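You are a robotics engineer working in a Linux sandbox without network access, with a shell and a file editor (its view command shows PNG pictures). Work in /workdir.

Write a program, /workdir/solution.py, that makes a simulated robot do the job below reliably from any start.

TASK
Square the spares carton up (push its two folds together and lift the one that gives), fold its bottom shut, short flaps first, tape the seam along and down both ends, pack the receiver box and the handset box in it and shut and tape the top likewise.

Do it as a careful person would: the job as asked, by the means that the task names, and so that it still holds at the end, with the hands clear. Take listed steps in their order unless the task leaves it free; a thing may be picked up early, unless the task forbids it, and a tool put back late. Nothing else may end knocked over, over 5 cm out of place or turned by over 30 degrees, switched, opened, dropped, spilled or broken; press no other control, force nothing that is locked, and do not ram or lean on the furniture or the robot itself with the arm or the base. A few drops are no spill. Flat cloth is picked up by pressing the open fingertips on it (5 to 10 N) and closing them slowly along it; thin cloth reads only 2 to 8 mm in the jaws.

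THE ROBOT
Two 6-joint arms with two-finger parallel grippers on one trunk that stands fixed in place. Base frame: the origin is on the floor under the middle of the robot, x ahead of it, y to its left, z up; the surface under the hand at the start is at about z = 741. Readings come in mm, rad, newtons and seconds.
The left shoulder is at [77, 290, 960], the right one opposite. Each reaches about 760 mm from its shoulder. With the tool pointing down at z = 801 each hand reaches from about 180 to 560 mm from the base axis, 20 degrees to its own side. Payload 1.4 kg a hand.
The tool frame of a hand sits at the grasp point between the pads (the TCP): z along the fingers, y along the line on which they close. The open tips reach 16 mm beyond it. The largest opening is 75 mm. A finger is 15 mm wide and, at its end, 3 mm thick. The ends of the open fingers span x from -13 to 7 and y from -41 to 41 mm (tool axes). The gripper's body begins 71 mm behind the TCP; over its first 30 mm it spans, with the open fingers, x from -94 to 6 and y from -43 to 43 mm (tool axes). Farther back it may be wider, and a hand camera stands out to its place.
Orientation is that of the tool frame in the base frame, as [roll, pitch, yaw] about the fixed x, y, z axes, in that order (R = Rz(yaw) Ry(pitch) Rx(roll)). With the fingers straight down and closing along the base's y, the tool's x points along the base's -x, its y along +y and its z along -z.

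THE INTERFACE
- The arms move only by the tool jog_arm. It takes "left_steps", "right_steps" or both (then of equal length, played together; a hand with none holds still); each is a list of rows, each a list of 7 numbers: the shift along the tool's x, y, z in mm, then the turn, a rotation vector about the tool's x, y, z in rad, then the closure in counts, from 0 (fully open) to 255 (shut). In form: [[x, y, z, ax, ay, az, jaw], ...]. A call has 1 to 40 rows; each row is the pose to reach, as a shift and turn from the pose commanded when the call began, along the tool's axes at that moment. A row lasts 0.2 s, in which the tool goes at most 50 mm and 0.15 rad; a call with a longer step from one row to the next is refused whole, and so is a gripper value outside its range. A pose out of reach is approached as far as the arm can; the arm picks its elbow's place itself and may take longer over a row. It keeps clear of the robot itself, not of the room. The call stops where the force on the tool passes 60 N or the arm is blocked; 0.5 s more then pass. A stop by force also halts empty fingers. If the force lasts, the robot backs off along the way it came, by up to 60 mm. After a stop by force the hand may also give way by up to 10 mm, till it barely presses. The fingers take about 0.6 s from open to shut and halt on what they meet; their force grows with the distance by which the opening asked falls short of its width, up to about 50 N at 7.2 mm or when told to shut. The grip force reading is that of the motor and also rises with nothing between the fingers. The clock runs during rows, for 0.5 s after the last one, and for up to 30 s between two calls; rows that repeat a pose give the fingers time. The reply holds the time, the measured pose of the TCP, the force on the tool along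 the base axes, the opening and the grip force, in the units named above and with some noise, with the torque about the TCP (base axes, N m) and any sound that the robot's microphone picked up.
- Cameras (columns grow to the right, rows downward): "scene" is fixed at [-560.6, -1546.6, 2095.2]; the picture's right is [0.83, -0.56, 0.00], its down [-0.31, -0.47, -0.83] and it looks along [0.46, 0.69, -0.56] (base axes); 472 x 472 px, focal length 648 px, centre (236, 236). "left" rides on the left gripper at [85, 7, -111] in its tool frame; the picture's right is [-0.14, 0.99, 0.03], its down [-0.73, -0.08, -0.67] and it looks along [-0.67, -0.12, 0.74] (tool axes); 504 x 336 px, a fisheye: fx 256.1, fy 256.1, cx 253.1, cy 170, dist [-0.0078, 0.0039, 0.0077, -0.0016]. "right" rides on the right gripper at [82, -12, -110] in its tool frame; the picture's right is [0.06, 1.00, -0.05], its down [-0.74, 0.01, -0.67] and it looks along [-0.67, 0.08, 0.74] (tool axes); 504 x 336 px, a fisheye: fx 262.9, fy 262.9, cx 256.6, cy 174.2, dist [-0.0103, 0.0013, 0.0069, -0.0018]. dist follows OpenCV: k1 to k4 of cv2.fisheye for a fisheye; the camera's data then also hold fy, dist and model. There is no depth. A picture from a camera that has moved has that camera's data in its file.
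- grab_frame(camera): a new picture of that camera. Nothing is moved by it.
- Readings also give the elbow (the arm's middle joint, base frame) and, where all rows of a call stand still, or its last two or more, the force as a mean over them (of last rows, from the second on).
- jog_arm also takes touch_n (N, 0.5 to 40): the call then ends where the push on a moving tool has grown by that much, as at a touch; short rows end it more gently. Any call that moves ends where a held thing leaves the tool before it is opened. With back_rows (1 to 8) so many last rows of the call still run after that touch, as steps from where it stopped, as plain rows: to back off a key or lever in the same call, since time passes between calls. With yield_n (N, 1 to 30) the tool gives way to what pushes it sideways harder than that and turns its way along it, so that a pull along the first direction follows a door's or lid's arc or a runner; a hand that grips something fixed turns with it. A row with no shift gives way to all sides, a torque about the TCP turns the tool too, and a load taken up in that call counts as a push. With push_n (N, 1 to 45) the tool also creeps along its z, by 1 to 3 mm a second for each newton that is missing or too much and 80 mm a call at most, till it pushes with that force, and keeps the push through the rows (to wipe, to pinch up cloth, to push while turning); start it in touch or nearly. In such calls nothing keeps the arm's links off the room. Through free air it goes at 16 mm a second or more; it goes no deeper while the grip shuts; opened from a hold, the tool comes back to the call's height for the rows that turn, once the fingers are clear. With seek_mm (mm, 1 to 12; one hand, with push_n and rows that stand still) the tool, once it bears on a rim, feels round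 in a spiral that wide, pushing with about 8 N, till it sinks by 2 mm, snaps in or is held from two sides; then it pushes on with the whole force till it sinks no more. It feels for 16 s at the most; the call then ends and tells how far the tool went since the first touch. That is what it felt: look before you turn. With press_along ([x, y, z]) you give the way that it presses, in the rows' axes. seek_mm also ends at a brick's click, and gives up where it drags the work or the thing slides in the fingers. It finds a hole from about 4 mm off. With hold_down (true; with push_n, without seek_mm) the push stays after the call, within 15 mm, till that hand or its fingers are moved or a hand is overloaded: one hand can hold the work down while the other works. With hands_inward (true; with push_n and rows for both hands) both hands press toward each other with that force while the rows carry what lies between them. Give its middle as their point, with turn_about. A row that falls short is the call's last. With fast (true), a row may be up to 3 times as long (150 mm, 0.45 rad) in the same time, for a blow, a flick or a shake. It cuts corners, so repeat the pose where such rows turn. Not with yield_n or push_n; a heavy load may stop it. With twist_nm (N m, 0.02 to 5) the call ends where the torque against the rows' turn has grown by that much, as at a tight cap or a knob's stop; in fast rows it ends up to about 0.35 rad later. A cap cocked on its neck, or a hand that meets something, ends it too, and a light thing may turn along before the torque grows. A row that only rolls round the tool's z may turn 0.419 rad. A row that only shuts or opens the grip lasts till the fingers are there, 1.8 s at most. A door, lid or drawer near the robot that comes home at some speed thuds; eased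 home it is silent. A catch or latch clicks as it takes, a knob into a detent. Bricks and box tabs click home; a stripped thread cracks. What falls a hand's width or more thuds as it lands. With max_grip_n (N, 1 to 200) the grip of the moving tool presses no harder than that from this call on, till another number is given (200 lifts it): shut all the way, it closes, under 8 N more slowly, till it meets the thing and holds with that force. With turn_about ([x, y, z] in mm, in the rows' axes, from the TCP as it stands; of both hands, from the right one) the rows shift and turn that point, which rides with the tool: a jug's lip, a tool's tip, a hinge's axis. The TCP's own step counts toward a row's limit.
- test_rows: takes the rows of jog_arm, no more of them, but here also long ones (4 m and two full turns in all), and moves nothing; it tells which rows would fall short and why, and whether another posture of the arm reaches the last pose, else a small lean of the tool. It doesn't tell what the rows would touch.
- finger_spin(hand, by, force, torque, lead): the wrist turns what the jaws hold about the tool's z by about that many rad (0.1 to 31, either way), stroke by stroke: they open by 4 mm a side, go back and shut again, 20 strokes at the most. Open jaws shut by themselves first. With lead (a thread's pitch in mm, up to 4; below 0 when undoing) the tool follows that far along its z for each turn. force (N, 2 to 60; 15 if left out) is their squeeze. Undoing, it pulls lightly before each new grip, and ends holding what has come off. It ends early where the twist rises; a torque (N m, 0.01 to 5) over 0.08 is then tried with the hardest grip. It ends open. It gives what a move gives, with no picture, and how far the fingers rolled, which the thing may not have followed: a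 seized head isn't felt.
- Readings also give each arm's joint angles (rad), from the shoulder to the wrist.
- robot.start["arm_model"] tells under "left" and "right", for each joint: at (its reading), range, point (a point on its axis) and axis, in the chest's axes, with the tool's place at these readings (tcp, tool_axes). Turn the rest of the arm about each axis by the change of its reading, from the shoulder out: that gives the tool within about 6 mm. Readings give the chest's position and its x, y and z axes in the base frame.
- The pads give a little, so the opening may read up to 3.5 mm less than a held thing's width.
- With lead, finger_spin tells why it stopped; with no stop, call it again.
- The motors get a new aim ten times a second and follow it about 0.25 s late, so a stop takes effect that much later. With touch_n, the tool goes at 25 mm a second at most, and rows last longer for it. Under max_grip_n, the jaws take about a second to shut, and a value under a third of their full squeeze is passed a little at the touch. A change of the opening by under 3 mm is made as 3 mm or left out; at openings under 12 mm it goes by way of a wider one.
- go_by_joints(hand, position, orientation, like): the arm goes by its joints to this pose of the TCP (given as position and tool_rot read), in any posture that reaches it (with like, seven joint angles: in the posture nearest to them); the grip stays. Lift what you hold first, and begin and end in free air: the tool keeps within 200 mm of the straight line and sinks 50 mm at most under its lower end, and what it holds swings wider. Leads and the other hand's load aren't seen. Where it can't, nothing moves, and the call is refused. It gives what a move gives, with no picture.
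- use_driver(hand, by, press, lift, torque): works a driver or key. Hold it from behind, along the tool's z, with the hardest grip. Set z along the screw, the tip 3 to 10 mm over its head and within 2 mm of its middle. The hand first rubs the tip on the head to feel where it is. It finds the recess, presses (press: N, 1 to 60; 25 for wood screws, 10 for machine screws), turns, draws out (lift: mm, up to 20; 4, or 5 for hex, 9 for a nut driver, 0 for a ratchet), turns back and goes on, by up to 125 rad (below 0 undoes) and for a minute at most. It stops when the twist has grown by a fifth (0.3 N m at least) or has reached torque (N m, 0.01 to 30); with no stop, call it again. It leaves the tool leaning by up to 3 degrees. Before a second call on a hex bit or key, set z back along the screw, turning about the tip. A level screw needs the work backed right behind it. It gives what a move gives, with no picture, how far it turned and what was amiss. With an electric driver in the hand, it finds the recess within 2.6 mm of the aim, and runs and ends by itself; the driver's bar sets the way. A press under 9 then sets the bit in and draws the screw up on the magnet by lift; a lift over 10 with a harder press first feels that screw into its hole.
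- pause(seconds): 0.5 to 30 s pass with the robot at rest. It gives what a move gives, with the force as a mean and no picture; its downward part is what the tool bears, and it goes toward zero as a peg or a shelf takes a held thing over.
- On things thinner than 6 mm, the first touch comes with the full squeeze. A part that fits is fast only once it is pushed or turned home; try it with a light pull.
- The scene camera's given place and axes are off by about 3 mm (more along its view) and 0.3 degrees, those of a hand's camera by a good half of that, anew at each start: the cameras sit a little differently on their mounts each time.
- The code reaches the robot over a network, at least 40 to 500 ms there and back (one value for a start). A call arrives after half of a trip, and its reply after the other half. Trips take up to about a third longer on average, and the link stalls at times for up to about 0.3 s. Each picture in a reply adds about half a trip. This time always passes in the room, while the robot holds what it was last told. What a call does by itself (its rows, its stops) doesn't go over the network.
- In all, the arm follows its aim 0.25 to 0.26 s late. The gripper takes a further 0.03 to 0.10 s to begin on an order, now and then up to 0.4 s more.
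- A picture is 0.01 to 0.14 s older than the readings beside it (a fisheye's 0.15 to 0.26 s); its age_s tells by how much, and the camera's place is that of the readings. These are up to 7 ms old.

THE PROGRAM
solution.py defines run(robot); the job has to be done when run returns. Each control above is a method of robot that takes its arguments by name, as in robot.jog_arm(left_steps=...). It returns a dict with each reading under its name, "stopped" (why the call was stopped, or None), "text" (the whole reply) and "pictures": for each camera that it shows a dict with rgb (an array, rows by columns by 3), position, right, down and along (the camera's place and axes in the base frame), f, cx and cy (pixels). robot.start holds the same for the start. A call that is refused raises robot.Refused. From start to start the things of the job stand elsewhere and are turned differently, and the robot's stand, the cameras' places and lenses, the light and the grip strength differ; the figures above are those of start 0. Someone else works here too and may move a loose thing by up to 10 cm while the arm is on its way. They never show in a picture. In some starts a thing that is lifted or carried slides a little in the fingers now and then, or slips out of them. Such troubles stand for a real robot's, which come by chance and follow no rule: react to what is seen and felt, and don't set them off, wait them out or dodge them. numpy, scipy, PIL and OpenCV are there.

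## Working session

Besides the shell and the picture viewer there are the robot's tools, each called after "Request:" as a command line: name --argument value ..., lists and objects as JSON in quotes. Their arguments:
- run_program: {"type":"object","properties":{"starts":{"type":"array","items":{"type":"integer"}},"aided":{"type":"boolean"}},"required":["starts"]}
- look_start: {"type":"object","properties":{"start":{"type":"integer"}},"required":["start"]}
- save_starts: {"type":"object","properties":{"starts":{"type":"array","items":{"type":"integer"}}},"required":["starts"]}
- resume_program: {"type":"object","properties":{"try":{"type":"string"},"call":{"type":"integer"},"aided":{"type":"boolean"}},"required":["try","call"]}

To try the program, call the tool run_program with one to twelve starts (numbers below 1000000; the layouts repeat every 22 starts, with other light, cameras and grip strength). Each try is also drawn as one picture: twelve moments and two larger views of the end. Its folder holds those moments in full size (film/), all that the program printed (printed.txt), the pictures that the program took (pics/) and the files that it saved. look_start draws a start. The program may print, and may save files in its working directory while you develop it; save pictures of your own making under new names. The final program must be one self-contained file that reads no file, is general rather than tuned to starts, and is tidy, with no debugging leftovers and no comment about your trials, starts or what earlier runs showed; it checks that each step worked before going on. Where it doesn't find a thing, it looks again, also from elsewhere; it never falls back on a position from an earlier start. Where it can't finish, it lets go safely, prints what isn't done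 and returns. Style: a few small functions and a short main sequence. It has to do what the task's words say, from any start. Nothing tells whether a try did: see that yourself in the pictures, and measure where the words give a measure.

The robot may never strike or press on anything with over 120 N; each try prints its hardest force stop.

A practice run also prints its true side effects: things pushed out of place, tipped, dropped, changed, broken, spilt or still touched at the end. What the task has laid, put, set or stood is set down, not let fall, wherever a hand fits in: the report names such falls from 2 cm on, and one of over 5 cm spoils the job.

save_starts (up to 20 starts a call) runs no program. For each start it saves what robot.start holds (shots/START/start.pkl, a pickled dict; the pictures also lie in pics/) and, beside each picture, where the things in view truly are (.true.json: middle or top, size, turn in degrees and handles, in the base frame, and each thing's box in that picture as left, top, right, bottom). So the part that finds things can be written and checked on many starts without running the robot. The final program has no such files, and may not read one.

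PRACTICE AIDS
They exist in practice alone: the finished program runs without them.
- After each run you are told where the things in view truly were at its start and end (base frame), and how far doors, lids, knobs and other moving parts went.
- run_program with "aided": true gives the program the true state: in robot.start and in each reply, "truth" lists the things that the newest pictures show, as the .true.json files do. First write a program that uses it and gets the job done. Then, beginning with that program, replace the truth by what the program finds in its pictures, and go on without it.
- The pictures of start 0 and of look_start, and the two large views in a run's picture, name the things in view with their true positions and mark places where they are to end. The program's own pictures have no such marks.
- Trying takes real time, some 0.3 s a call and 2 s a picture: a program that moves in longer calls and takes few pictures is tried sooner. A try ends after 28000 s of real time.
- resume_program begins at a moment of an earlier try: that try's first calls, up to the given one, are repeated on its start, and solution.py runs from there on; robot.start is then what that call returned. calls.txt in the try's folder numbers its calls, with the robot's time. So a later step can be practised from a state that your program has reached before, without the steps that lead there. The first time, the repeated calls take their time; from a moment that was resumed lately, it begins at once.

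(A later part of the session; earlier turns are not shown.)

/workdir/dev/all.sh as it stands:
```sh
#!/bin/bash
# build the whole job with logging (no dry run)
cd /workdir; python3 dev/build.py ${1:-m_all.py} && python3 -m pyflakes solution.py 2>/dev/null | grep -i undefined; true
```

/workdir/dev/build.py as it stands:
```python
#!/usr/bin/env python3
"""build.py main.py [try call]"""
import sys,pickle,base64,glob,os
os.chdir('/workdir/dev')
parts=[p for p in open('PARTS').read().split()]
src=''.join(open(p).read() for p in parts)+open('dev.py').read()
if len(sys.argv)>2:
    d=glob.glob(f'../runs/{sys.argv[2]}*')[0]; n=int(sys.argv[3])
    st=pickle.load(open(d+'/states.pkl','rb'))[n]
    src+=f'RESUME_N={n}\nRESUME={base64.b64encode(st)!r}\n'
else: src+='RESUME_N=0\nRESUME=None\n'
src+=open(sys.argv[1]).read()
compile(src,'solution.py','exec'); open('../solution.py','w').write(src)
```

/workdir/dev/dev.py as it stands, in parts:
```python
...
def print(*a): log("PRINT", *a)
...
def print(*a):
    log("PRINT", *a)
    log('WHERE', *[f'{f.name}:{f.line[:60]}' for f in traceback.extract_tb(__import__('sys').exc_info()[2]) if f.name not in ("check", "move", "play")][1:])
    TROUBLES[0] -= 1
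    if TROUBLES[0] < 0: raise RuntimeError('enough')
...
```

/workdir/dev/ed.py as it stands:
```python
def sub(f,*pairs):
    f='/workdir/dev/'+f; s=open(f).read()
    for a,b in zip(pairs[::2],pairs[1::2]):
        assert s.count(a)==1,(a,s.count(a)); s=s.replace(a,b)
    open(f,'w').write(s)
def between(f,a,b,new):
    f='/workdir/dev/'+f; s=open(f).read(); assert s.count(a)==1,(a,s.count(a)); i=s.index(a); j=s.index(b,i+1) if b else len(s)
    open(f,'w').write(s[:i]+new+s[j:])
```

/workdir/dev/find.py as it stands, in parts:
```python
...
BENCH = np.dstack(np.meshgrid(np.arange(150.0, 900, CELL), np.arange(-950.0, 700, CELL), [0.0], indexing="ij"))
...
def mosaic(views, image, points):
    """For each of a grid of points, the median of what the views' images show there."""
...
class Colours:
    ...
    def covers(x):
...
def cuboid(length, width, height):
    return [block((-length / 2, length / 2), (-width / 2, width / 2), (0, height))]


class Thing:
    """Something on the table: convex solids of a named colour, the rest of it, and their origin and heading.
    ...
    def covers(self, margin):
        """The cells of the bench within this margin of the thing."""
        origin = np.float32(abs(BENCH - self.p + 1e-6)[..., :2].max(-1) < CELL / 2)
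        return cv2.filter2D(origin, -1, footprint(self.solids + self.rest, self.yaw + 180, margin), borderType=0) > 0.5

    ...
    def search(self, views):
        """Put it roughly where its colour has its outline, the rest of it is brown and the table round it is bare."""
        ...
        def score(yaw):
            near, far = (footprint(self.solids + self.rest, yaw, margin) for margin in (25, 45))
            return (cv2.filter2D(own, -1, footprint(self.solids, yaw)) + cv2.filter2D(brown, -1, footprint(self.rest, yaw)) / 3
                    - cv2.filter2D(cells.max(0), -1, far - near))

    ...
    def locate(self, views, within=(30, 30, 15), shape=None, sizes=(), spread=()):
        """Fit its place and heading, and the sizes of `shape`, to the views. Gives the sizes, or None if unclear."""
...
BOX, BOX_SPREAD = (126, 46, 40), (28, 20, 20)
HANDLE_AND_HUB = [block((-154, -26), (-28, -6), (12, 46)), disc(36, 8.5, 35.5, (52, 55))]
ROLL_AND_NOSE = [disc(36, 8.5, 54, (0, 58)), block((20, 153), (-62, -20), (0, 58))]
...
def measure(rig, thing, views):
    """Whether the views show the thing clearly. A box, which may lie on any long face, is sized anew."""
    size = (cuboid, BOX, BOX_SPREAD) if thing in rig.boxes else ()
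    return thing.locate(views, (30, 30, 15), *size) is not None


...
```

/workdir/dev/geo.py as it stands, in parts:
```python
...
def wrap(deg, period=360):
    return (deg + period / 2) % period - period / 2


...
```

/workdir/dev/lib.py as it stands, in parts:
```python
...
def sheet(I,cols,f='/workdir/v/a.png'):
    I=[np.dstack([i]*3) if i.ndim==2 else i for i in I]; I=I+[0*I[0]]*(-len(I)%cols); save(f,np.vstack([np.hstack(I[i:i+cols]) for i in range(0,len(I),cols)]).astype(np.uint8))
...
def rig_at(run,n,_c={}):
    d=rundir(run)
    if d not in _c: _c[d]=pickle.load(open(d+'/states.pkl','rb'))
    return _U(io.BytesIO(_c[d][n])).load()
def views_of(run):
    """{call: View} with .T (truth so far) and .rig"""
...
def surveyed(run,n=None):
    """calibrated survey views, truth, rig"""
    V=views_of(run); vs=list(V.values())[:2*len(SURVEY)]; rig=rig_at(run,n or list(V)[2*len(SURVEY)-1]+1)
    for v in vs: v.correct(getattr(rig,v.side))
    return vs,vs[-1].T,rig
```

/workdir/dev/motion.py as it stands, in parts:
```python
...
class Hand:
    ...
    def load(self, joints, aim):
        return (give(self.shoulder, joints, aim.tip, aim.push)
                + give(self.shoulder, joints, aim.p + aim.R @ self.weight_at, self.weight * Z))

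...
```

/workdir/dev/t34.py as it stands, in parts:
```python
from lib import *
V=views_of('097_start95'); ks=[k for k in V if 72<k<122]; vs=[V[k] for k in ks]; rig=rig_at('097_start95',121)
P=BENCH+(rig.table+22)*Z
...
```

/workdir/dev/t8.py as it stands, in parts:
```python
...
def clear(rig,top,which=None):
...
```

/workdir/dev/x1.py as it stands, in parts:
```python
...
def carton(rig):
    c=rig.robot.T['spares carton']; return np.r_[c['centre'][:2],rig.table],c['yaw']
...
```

```bash
cd /workdir/dev; cat t4.py; python3 - <<'E'
import pickle,glob
d=sorted(glob.glob('/workdir/runs/097_*'))[0]
rec=pickle.load(open(d+'/rec.pkl','rb'))
T={}
for n,name,r,p in rec[:60]:
    for t in r.get('truth',[]): T[t['name']]=t
for k,v in T.items(): print(k,v)
E
```

```text
"""find_things offline on surveyed runs; errors after removing the frame's rigid offset"""
exec(open('/workdir/dev/lib.py').read())
from multiprocessing import Pool
def f(s):
  global survey
  views,T,rig=surveyed(s); survey=lambda r:views; rig.things=[]
  t0=time.time(); find_things(rig); o=[s,'dz',round(rig.table-T['handset box']['foot_top_z'][0],1)]
  t=T['spares carton']; T['c']=dict(centre=t['centre']+70*heading(t['yaw']),yaw=t['yaw'])
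  N=('c','blue tape gun','receiver box','handset box'); th=[rig.carton,rig.gun,*rig.boxes]
  a=np.array([t.p[0]+1j*t.p[1] for t in th]); b=np.array([T[n]['centre'][0]+1j*T[n]['centre'][1] for n in N]); a-=a.mean(); b-=b.mean(); r=np.angle((a*b.conj()).sum()); e=a-b*np.exp(1j*r)
  for t,n,e in zip(th,N,e):
    o+=['|',n[:3],np.round([e.real,e.imag]),round(wrap(t.yaw-np.degrees(r)-T[n]['yaw'],180 if 'box' in n else 360),1),round(t.clarity,2),(np.ptp(t.solids[0],axis=0)-T[n]['size']).round() if 'box' in n else '']
  for b in sorted(rig.boxes,key=lambda b:-b.p[1]):
    w=free_spot(rig,b,BETWEEN_HANDS); b.put_at(free_spot(rig,b,PARKING)); o+=['P',w[:2],b.p[:2],round(rig.left.room(Aim(b.at(*b.grip),pointing(0,10),0)))]
  print(*o,flush=True)
Pool(2).map(f,sys.argv[1:])
receiver box {'name': 'receiver box', 'centre': [343.0, 121.0, 747.0], 'size': [109.0, 51.0, 34.0], 'yaw': 98.0, 'tilt': 0, 'foot_top_z': [730.0, 764.0]}
spares carton inside {'name': 'spares carton inside', 'top': [483.0, -78.0, 804.0], 'size': [188.0, 128.0], 'yaw': -111.0}
handset box {'name': 'handset box', 'centre': [427.0, 354.0, 745.0], 'size': [128.0, 47.0, 28.0], 'yaw': -2.0, 'tilt': 0, 'foot_top_z': [730.0, 759.0]}
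spares carton back bottom flap {'name': 'spares carton back bottom flap', 'centre': [393.0, -194.0, 741.0], 'handles': [[356.0, -214.0, 741.0]], 'moves': 'turns', 'axis': [-0.36, -0.93, 0.0], 'pivot': [426.0, -207.0, 741.0], 'now': 0.0, 'shut_open': [90.0, 0.0]}
spares carton back wall {'name': 'spares carton back wall', 'centre': [474.0, -225.0, 741.0], 'moves': 'turns', 'axis': [-0.93, 0.36, 0.0], 'pivot': [437.0, -318.0, 739.0], 'now': 178.0, 'shut_open': [90.0, 0.0]}
spares carton front bottom flap {'name': 'spares carton front bottom flap', 'centre': [444.0, -63.0, 732.0], 'handles': [[430.0, -23.0, 732.0]], 'moves': 'turns', 'axis': [0.36, 0.93, 0.0], 'pivot': [477.0, -76.0, 732.0], 'now': 0.0, 'shut_open': [90.0, 0.0]}
spares carton right wall {'name': 'spares carton right wall', 'centre': [463.0, -253.0, 735.0], 'moves': 'turns', 'axis': [-0.93, 0.36, 0.0], 'pivot': [488.0, -188.0, 734.0], 'now': 2.0, 'shut_open': [90.0, 0.0]}
spares carton left bottom flap {'name': 'spares carton left bottom flap', 'centre': [459.0, -37.0, 738.0], 'handles': [[425.0, -48.0, 739.0]], 'moves': 'turns', 'axis': [-0.36, -0.93, 0.03], 'pivot': [492.0, -50.0, 738.0], 'now': 0.0, 'shut_open': [90.0, 0.0]}
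spares carton left wall {'name': 'spares carton left wall', 'centre': [535.0, -67.0, 738.0], 'moves': 'turns', 'axis': [-0.93, 0.36, 0.0], 'pivot': [510.0, -132.0, 739.0], 'now': 2.0, 'shut_open': [90.0, 0.0]}
spares carton back top flap {'name': 'spares carton back top flap', 'centre': [554.0, -256.0, 741.0], 'handles': [[579.0, -266.0, 741.0]], 'moves': 'turns', 'axis': [0.36, 0.93, 0.0], 'pivot': [521.0, -243.0, 741.0], 'now': 0.0, 'shut_open': [90.0, 0.0]}
spares carton front top flap {'name': 'spares carton front top flap', 'centre': [605.0, -126.0, 732.0], 'handles': [[630.0, -136.0, 732.0]], 'moves': 'turns', 'axis': [-0.36, -0.93, 0.0], 'pivot': [572.0, -113.0, 732.0], 'now': 0.0, 'shut_open': [90.0, 0.0]}
spares carton left top flap {'name': 'spares carton left top flap', 'centre': [612.0, -97.0, 738.0], 'handles': [[638.0, -107.0, 738.0]], 'moves': 'turns', 'axis': [0.36, 0.93, -0.03], 'pivot': [579.0, -84.0, 738.0], 'now': 0.0, 'shut_open': [90.0, 0.0]}
blue tape gun {'name': 'blue tape gun', 'centre': [518.0, -531.0, 759.0], 'size': [307.0, 125.0, 58.0], 'yaw': 52.0, 'tilt': 0, 'foot_top_z': [730.0, 788.0], 'handles': [[475.0, -616.0, 759.0]]}
spares carton {'name': 'spares carton', 'centre': [524.0, -95.0, 732.0], 'size': [200.0, 101.0, 4.0], 'yaw': -111.0, 'tilt': 0, 'foot_top_z': [730.0, 734.0]}
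spares carton right bottom flap {'name': 'spares carton right bottom flap', 'centre': [386.0, -223.0, 735.0], 'handles': [[369.0, -192.0, 734.0]], 'moves': 'turns', 'axis': [0.36, 0.93, -0.03], 'pivot': [419.0, -236.0, 735.0], 'now': -0.0, 'shut_open': [90.0, 0.0]}
carton leaflet {'name': 'carton leaflet', 'centre': [839.0, -330.0, 863.0], 'size': [420.0, 193.0, 265.0], 'yaw': -84.0, 'tilt': 0, 'foot_top_z': [730.0, 996.0]}
spares carton right top flap {'name': 'spares carton right top flap', 'centre': [539.0, -283.0, 735.0], 'handles': [[565.0, -293.0, 735.0]], 'moves': 'turns', 'axis': [-0.36, -0.93, 0.03], 'pivot': [506.0, -270.0, 735.0], 'now': -0.0, 'shut_open': [90.0, 0.0]}
```

```bash
cd /workdir/dev; cat > t37.py <<'E'
"""search only, on surveyed runs"""
exec(open('/workdir/dev/lib.py').read())
from multiprocessing import Pool
def f(s):
 try:
  views,T,rig=surveyed(s)
  rig.things=carton,gun,a,b=[Thing(rig,"carton","card",cuboid(340,241,9)),Thing(rig,"tape gun","blue",HANDLE_AND_HUB,ROLL_AND_NOSE),Thing(rig,"box","box",cuboid(*BOX)),Thing(rig,"box","box",cuboid(*BOX))]
  for t in rig.things: t.search(views)
  H=rig.carton.home; g=T['blue tape gun']; d=lambda t,c:round(np.linalg.norm((t.p-c)[:2]))
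  o=f"{s[:3]}:{s[9:]} {d(carton,H)}/{wrap(carton.yaw-H[2],180):.0f} {d(gun,g['centre'])}/{wrap(gun.yaw-g['yaw']):.0f} "+' '.join(str(min(d(x,T[n]['centre']) for x in(a,b))) for n in('receiver box','handset box'))
 except Exception as e: o=s+repr(e)
 print(o,end=' | ',flush=True)
R=[os.path.basename(d) for d in sorted(glob.glob('/workdir/runs/09[457]_*'))]
Pool(2,maxtasksperchild=1).map(f,R,chunksize=1)
V=views_of('097_start95'); vs=[V[k] for k in V if 72<k<122]; rig=rig_at('097_start95',121); b=rig.boxes[1]; b.search(vs); print(b.spot,measure(rig,b,vs),b.spot,np.ptp(b.solids[0],axis=0),b.clarity, vs[-1].T['handset box'])
E
timeout 560 python3 t37.py
```

```text
094:21 3/1 25/4 7 2 | 094:25 2/2 34/5 4 8 | 094:50 0/-0 38/3 3 6 | 094:47 1/2 34/5 4 4 | 094:66 2/-1 5/-1 3 5 | 094:68 2/0 9/4 6 7 | 094:69 1/2 29/5 6 9 | 094:71 3/-2 22/9 2 5 | 094:72 4/-1 41/3 4 6 | 094:73 5/-2 13/-3 4 7 | 094:75 0/-2 3/1 8 3 | 094:81 2/-0 8/-1 5 4 | 095:25 1/2 34/5 4 8 | 095:47 1/2 34/5 4 4 | 095:71 3/-2 22/9 2 5 | 095:76 2/-1 35/1 13 5 | 095:77 1/-2 18/-1 8 3 | 095:79 4/0 5/5 3 1 | 095:80 7/4 33/1 6 9 | 095:82 3/1 9/-1 4 5 | 095:83 2/3 18/-1 1 6 | 095:84 1/2 18/4 2 3 | 095:86 2/1 16/0 10 9 | 095:87 3/2 24/4 7 3 | 097:100 2/-0 7/3 7 7 | 097:107 2/-2 12/-2 4 11 | 097:88 2/-1 5/-1 3 6 | 097:89 1/1 13/2 7 5 | 097:90 3/-0 9/4 4 7 | 097:91 1/2 36/5 4 4 | 097:92 3/1 5/1 6 3 | 097:93 3/-2 19/9 2 3 | 097:94 4/-1 39/3 3 6 | 097:95 6/-2 11/-3 4 2 | 097:96 2/-2 12/0 5 2 | 097:97 0/-2 3/1 1 3 | [640. 120. 145.] True [663.  109.  152.9] [154.   50.4  34.8] 0.68222857 {'name': 'handset box', 'centre': [652.0, 114.0, 754.0], 'size': [135.0, 50.0, 30.0], 'yaw': -28.0, 'tilt': 0, 'foot_top_z': [739.0, 769.0]}
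```

```bash
cd /workdir/dev; cat > t38.py <<'E'
exec(open('/workdir/dev/lib.py').read())
I=[]
for s in ('094_start72','094_start25','095_start76'):
  views,T,rig=surveyed(s); rig_at.__defaults__[0].clear()
  rig.things=carton,gun,a,b=[Thing(rig,"carton","card",cuboid(340,241,9)),Thing(rig,"tape gun","blue",HANDLE_AND_HUB,ROLL_AND_NOSE),Thing(rig,"box","box",cuboid(*BOX)),Thing(rig,"box","box",cuboid(*BOX))]
  carton.search(views); gun.search(views); print(gun.spot,T['blue tape gun'],rig.gun.home)
  points = BENCH + (rig.table + 38) * Z
  own, brown = cells = np.nan_to_num([mosaic(views, getattr(rig.colours, colour), points) for colour in ("blue", "card")]).clip(0) * rig.top
  cells[:,carton.covers(15)]=0
  im=np.dstack([brown*255,gun.covers(0)*90+rig.top*30,own*255]); I.append(cv2.resize(im[:130,:220],None,fx=3,fy=3,interpolation=0))
sheet(I,2)
E
timeout 560 python3 t38.py
```

```text
[ 600. -655.   80.] {'name': 'blue tape gun', 'centre': [639.0, -666.0, 762.0], 'size': [307.0, 125.0, 58.0], 'yaw': 77.0, 'tilt': 0, 'foot_top_z': [733.0, 791.0], 'handles': [[634.0, -761.0, 762.0]]} [ 609.9 -672.3   76.6]
[ 565. -655.  -10.] {'name': 'blue tape gun', 'centre': [596.0, -669.0, 773.0], 'size': [307.0, 125.0, 58.0], 'yaw': -15.0, 'tilt': 0, 'foot_top_z': [744.0, 802.0], 'handles': [[501.0, -661.0, 773.0]]} [ 579.3 -676.1  -16.4]
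[ 525. -630.   50.] {'name': 'blue tape gun', 'centre': [560.0, -631.0, 764.0], 'size': [307.0, 125.0, 58.0], 'yaw': 49.0, 'tilt': 0, 'foot_top_z': [735.0, 793.0], 'handles': [[512.0, -713.0, 764.0]]} [ 530.2 -633.9   47.3]
```

View /workdir/v/a.png

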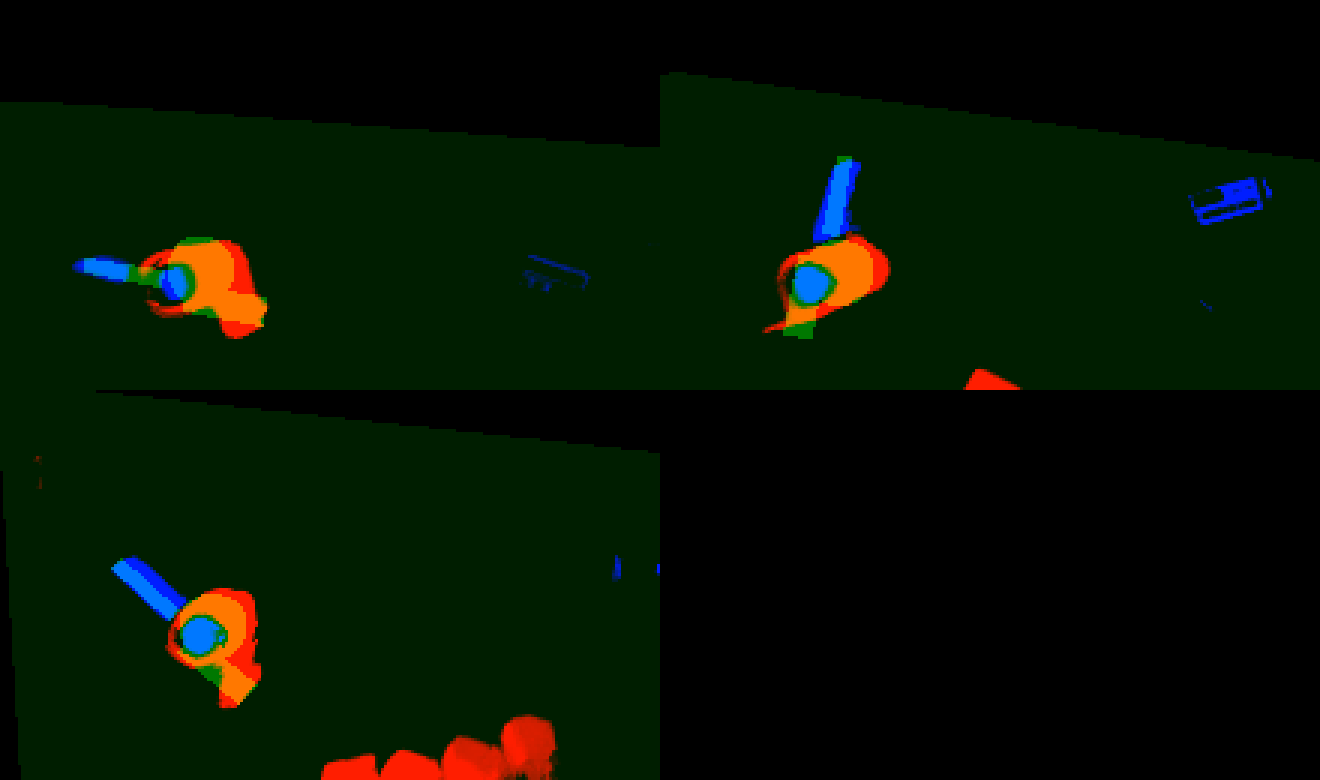

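```bash
cd /workdir/dev; python3 - <<'E'
from ed import *
sub('t37.py',"{d(gun,g['centre'])}/{wrap(gun.yaw-g['yaw']):.0f}","{abs(gun.p-rig.gun.home)[:2].max():.0f}/{wrap(gun.yaw-rig.gun.home[2]):.0f}")
sub('t37.py',"V=views_of","sys.exit(); V=views_of")
E
timeout 560 python3 t37.py
```

```text
094:21 3/1 5/5 7 2 | 094:25 2/2 21/6 4 8 | 094:47 1/2 20/7 4 4 | 094:50 0/-0 22/4 3 6 | 094:66 2/-1 1/-3 3 5 | 094:68 2/0 1/1 6 7 | 094:69 1/2 20/6 6 9 | 094:71 3/-2 23/9 2 5 | 094:72 4/-1 17/3 4 6 | 094:73 5/-2 12/-3 4 7 | 094:75 0/-2 4/1 8 3 | 094:81 2/-0 5/-2 5 4 | 095:25 1/2 21/7 4 8 | 095:47 1/2 20/6 4 4 | 095:71 3/-2 22/9 2 5 | 095:76 2/-1 5/3 13 5 | 095:77 1/-2 9/1 8 3 | 095:79 4/0 6/4 3 1 | 095:80 7/4 4/-3 6 9 | 095:82 3/1 8/-2 4 5 | 095:83 2/3 4/-0 1 6 | 095:84 1/2 9/4 2 3 | 095:86 2/1 3/-2 10 9 | 095:87 3/2 5/6 7 3 | 097:100 2/-0 3/0 7 7 | 097:107 2/-2 7/-3 4 11 | 097:88 2/-1 1/-3 3 6 | 097:89 1/1 3/1 7 5 | 097:90 3/-0 2/2 4 7 | 097:91 1/2 27/7 4 4 | 097:92 3/1 3/1 6 3 | 097:93 3/-2 23/9 2 3 | 097:94 4/-1 11/5 3 6 | 097:95 6/-2 7/-3 4 2 | 097:96 2/-2 6/0 5 2 | 097:97 0/-2 5/1 1 3 | 
```

```bash
cd /workdir/dev; python3 - <<'E'
from ed import *
sub('find.py',"- cv2.filter2D(cells.max(0), -1, far - near))","- cv2.filter2D(own if self.rest else cells.max(0), -1, far - near))")
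E
timeout 560 python3 t37.py; cd ..; dev/all.sh; python3 -c "import ast;ast.parse(open('solution.py').read())"; cat dev/m_all.py
```

```text
094:21 3/1 6/-10 7 2 | 094:25 2/2 4/-4 4 8 | 094:47 1/2 5/-8 4 4 | 094:50 0/-0 13/-1 3 6 | 094:66 2/-1 1/-3 3 5 | 094:68 2/0 1/1 6 7 | 094:69 1/2 2/-4 6 9 | 094:71 3/-2 2/-6 2 5 | 094:72 4/-1 13/-2 4 6 | 094:73 5/-2 4/-3 4 7 | 094:75 0/-2 9/-4 8 3 | 094:81 2/-0 7/-7 5 4 | 095:25 1/2 4/-3 4 8 | 095:47 1/2 3/-4 4 4 | 095:71 3/-2 3/-6 2 5 | 095:76 2/-1 1/-7 13 5 | 095:77 1/-2 4/1 8 3 | 095:79 4/0 9/-11 3 1 | 095:80 7/4 4/-3 6 9 | 095:82 3/1 2/-7 4 5 | 095:83 2/3 4/-0 1 6 | 095:84 1/2 7/-6 2 3 | 095:86 2/1 5/-2 10 9 | 095:87 3/2 2/-4 7 3 | 097:100 2/-0 4/0 7 7 | 097:107 2/-2 7/-3 4 11 | 097:88 2/-1 1/-3 3 6 | 097:89 1/1 8/1 7 5 | 097:90 3/-0 2/2 4 7 | 097:91 1/2 3/-3 4 4 | 097:92 3/1 3/-4 6 3 | 097:93 3/-2 5/-6 2 3 | 097:94 4/-1 1/0 3 6 | 097:95 6/-2 2/-3 4 2 | 097:96 2/-2 10/0 5 2 | 097:97 0/-2 8/1 1 3 | def main(rig): job(rig)
SHOW+=['receiver box','handset box','blue tape gun']
```

```bash
cd /workdir/dev; python3 - <<'E'
from ed import *
sub('find.py',"thing.locate(views, (30, 30, 15), *size)","thing.locate(views, (30, 30, 20), *size)")
E
cd ..; dev/all.sh; python3 -c "import ast;ast.parse(open('solution.py').read())"; df -h /workdir | tail -1; du -sh runs
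```

```text
/dev/vda        252G   16G   66G  20% /
14G	runs
```

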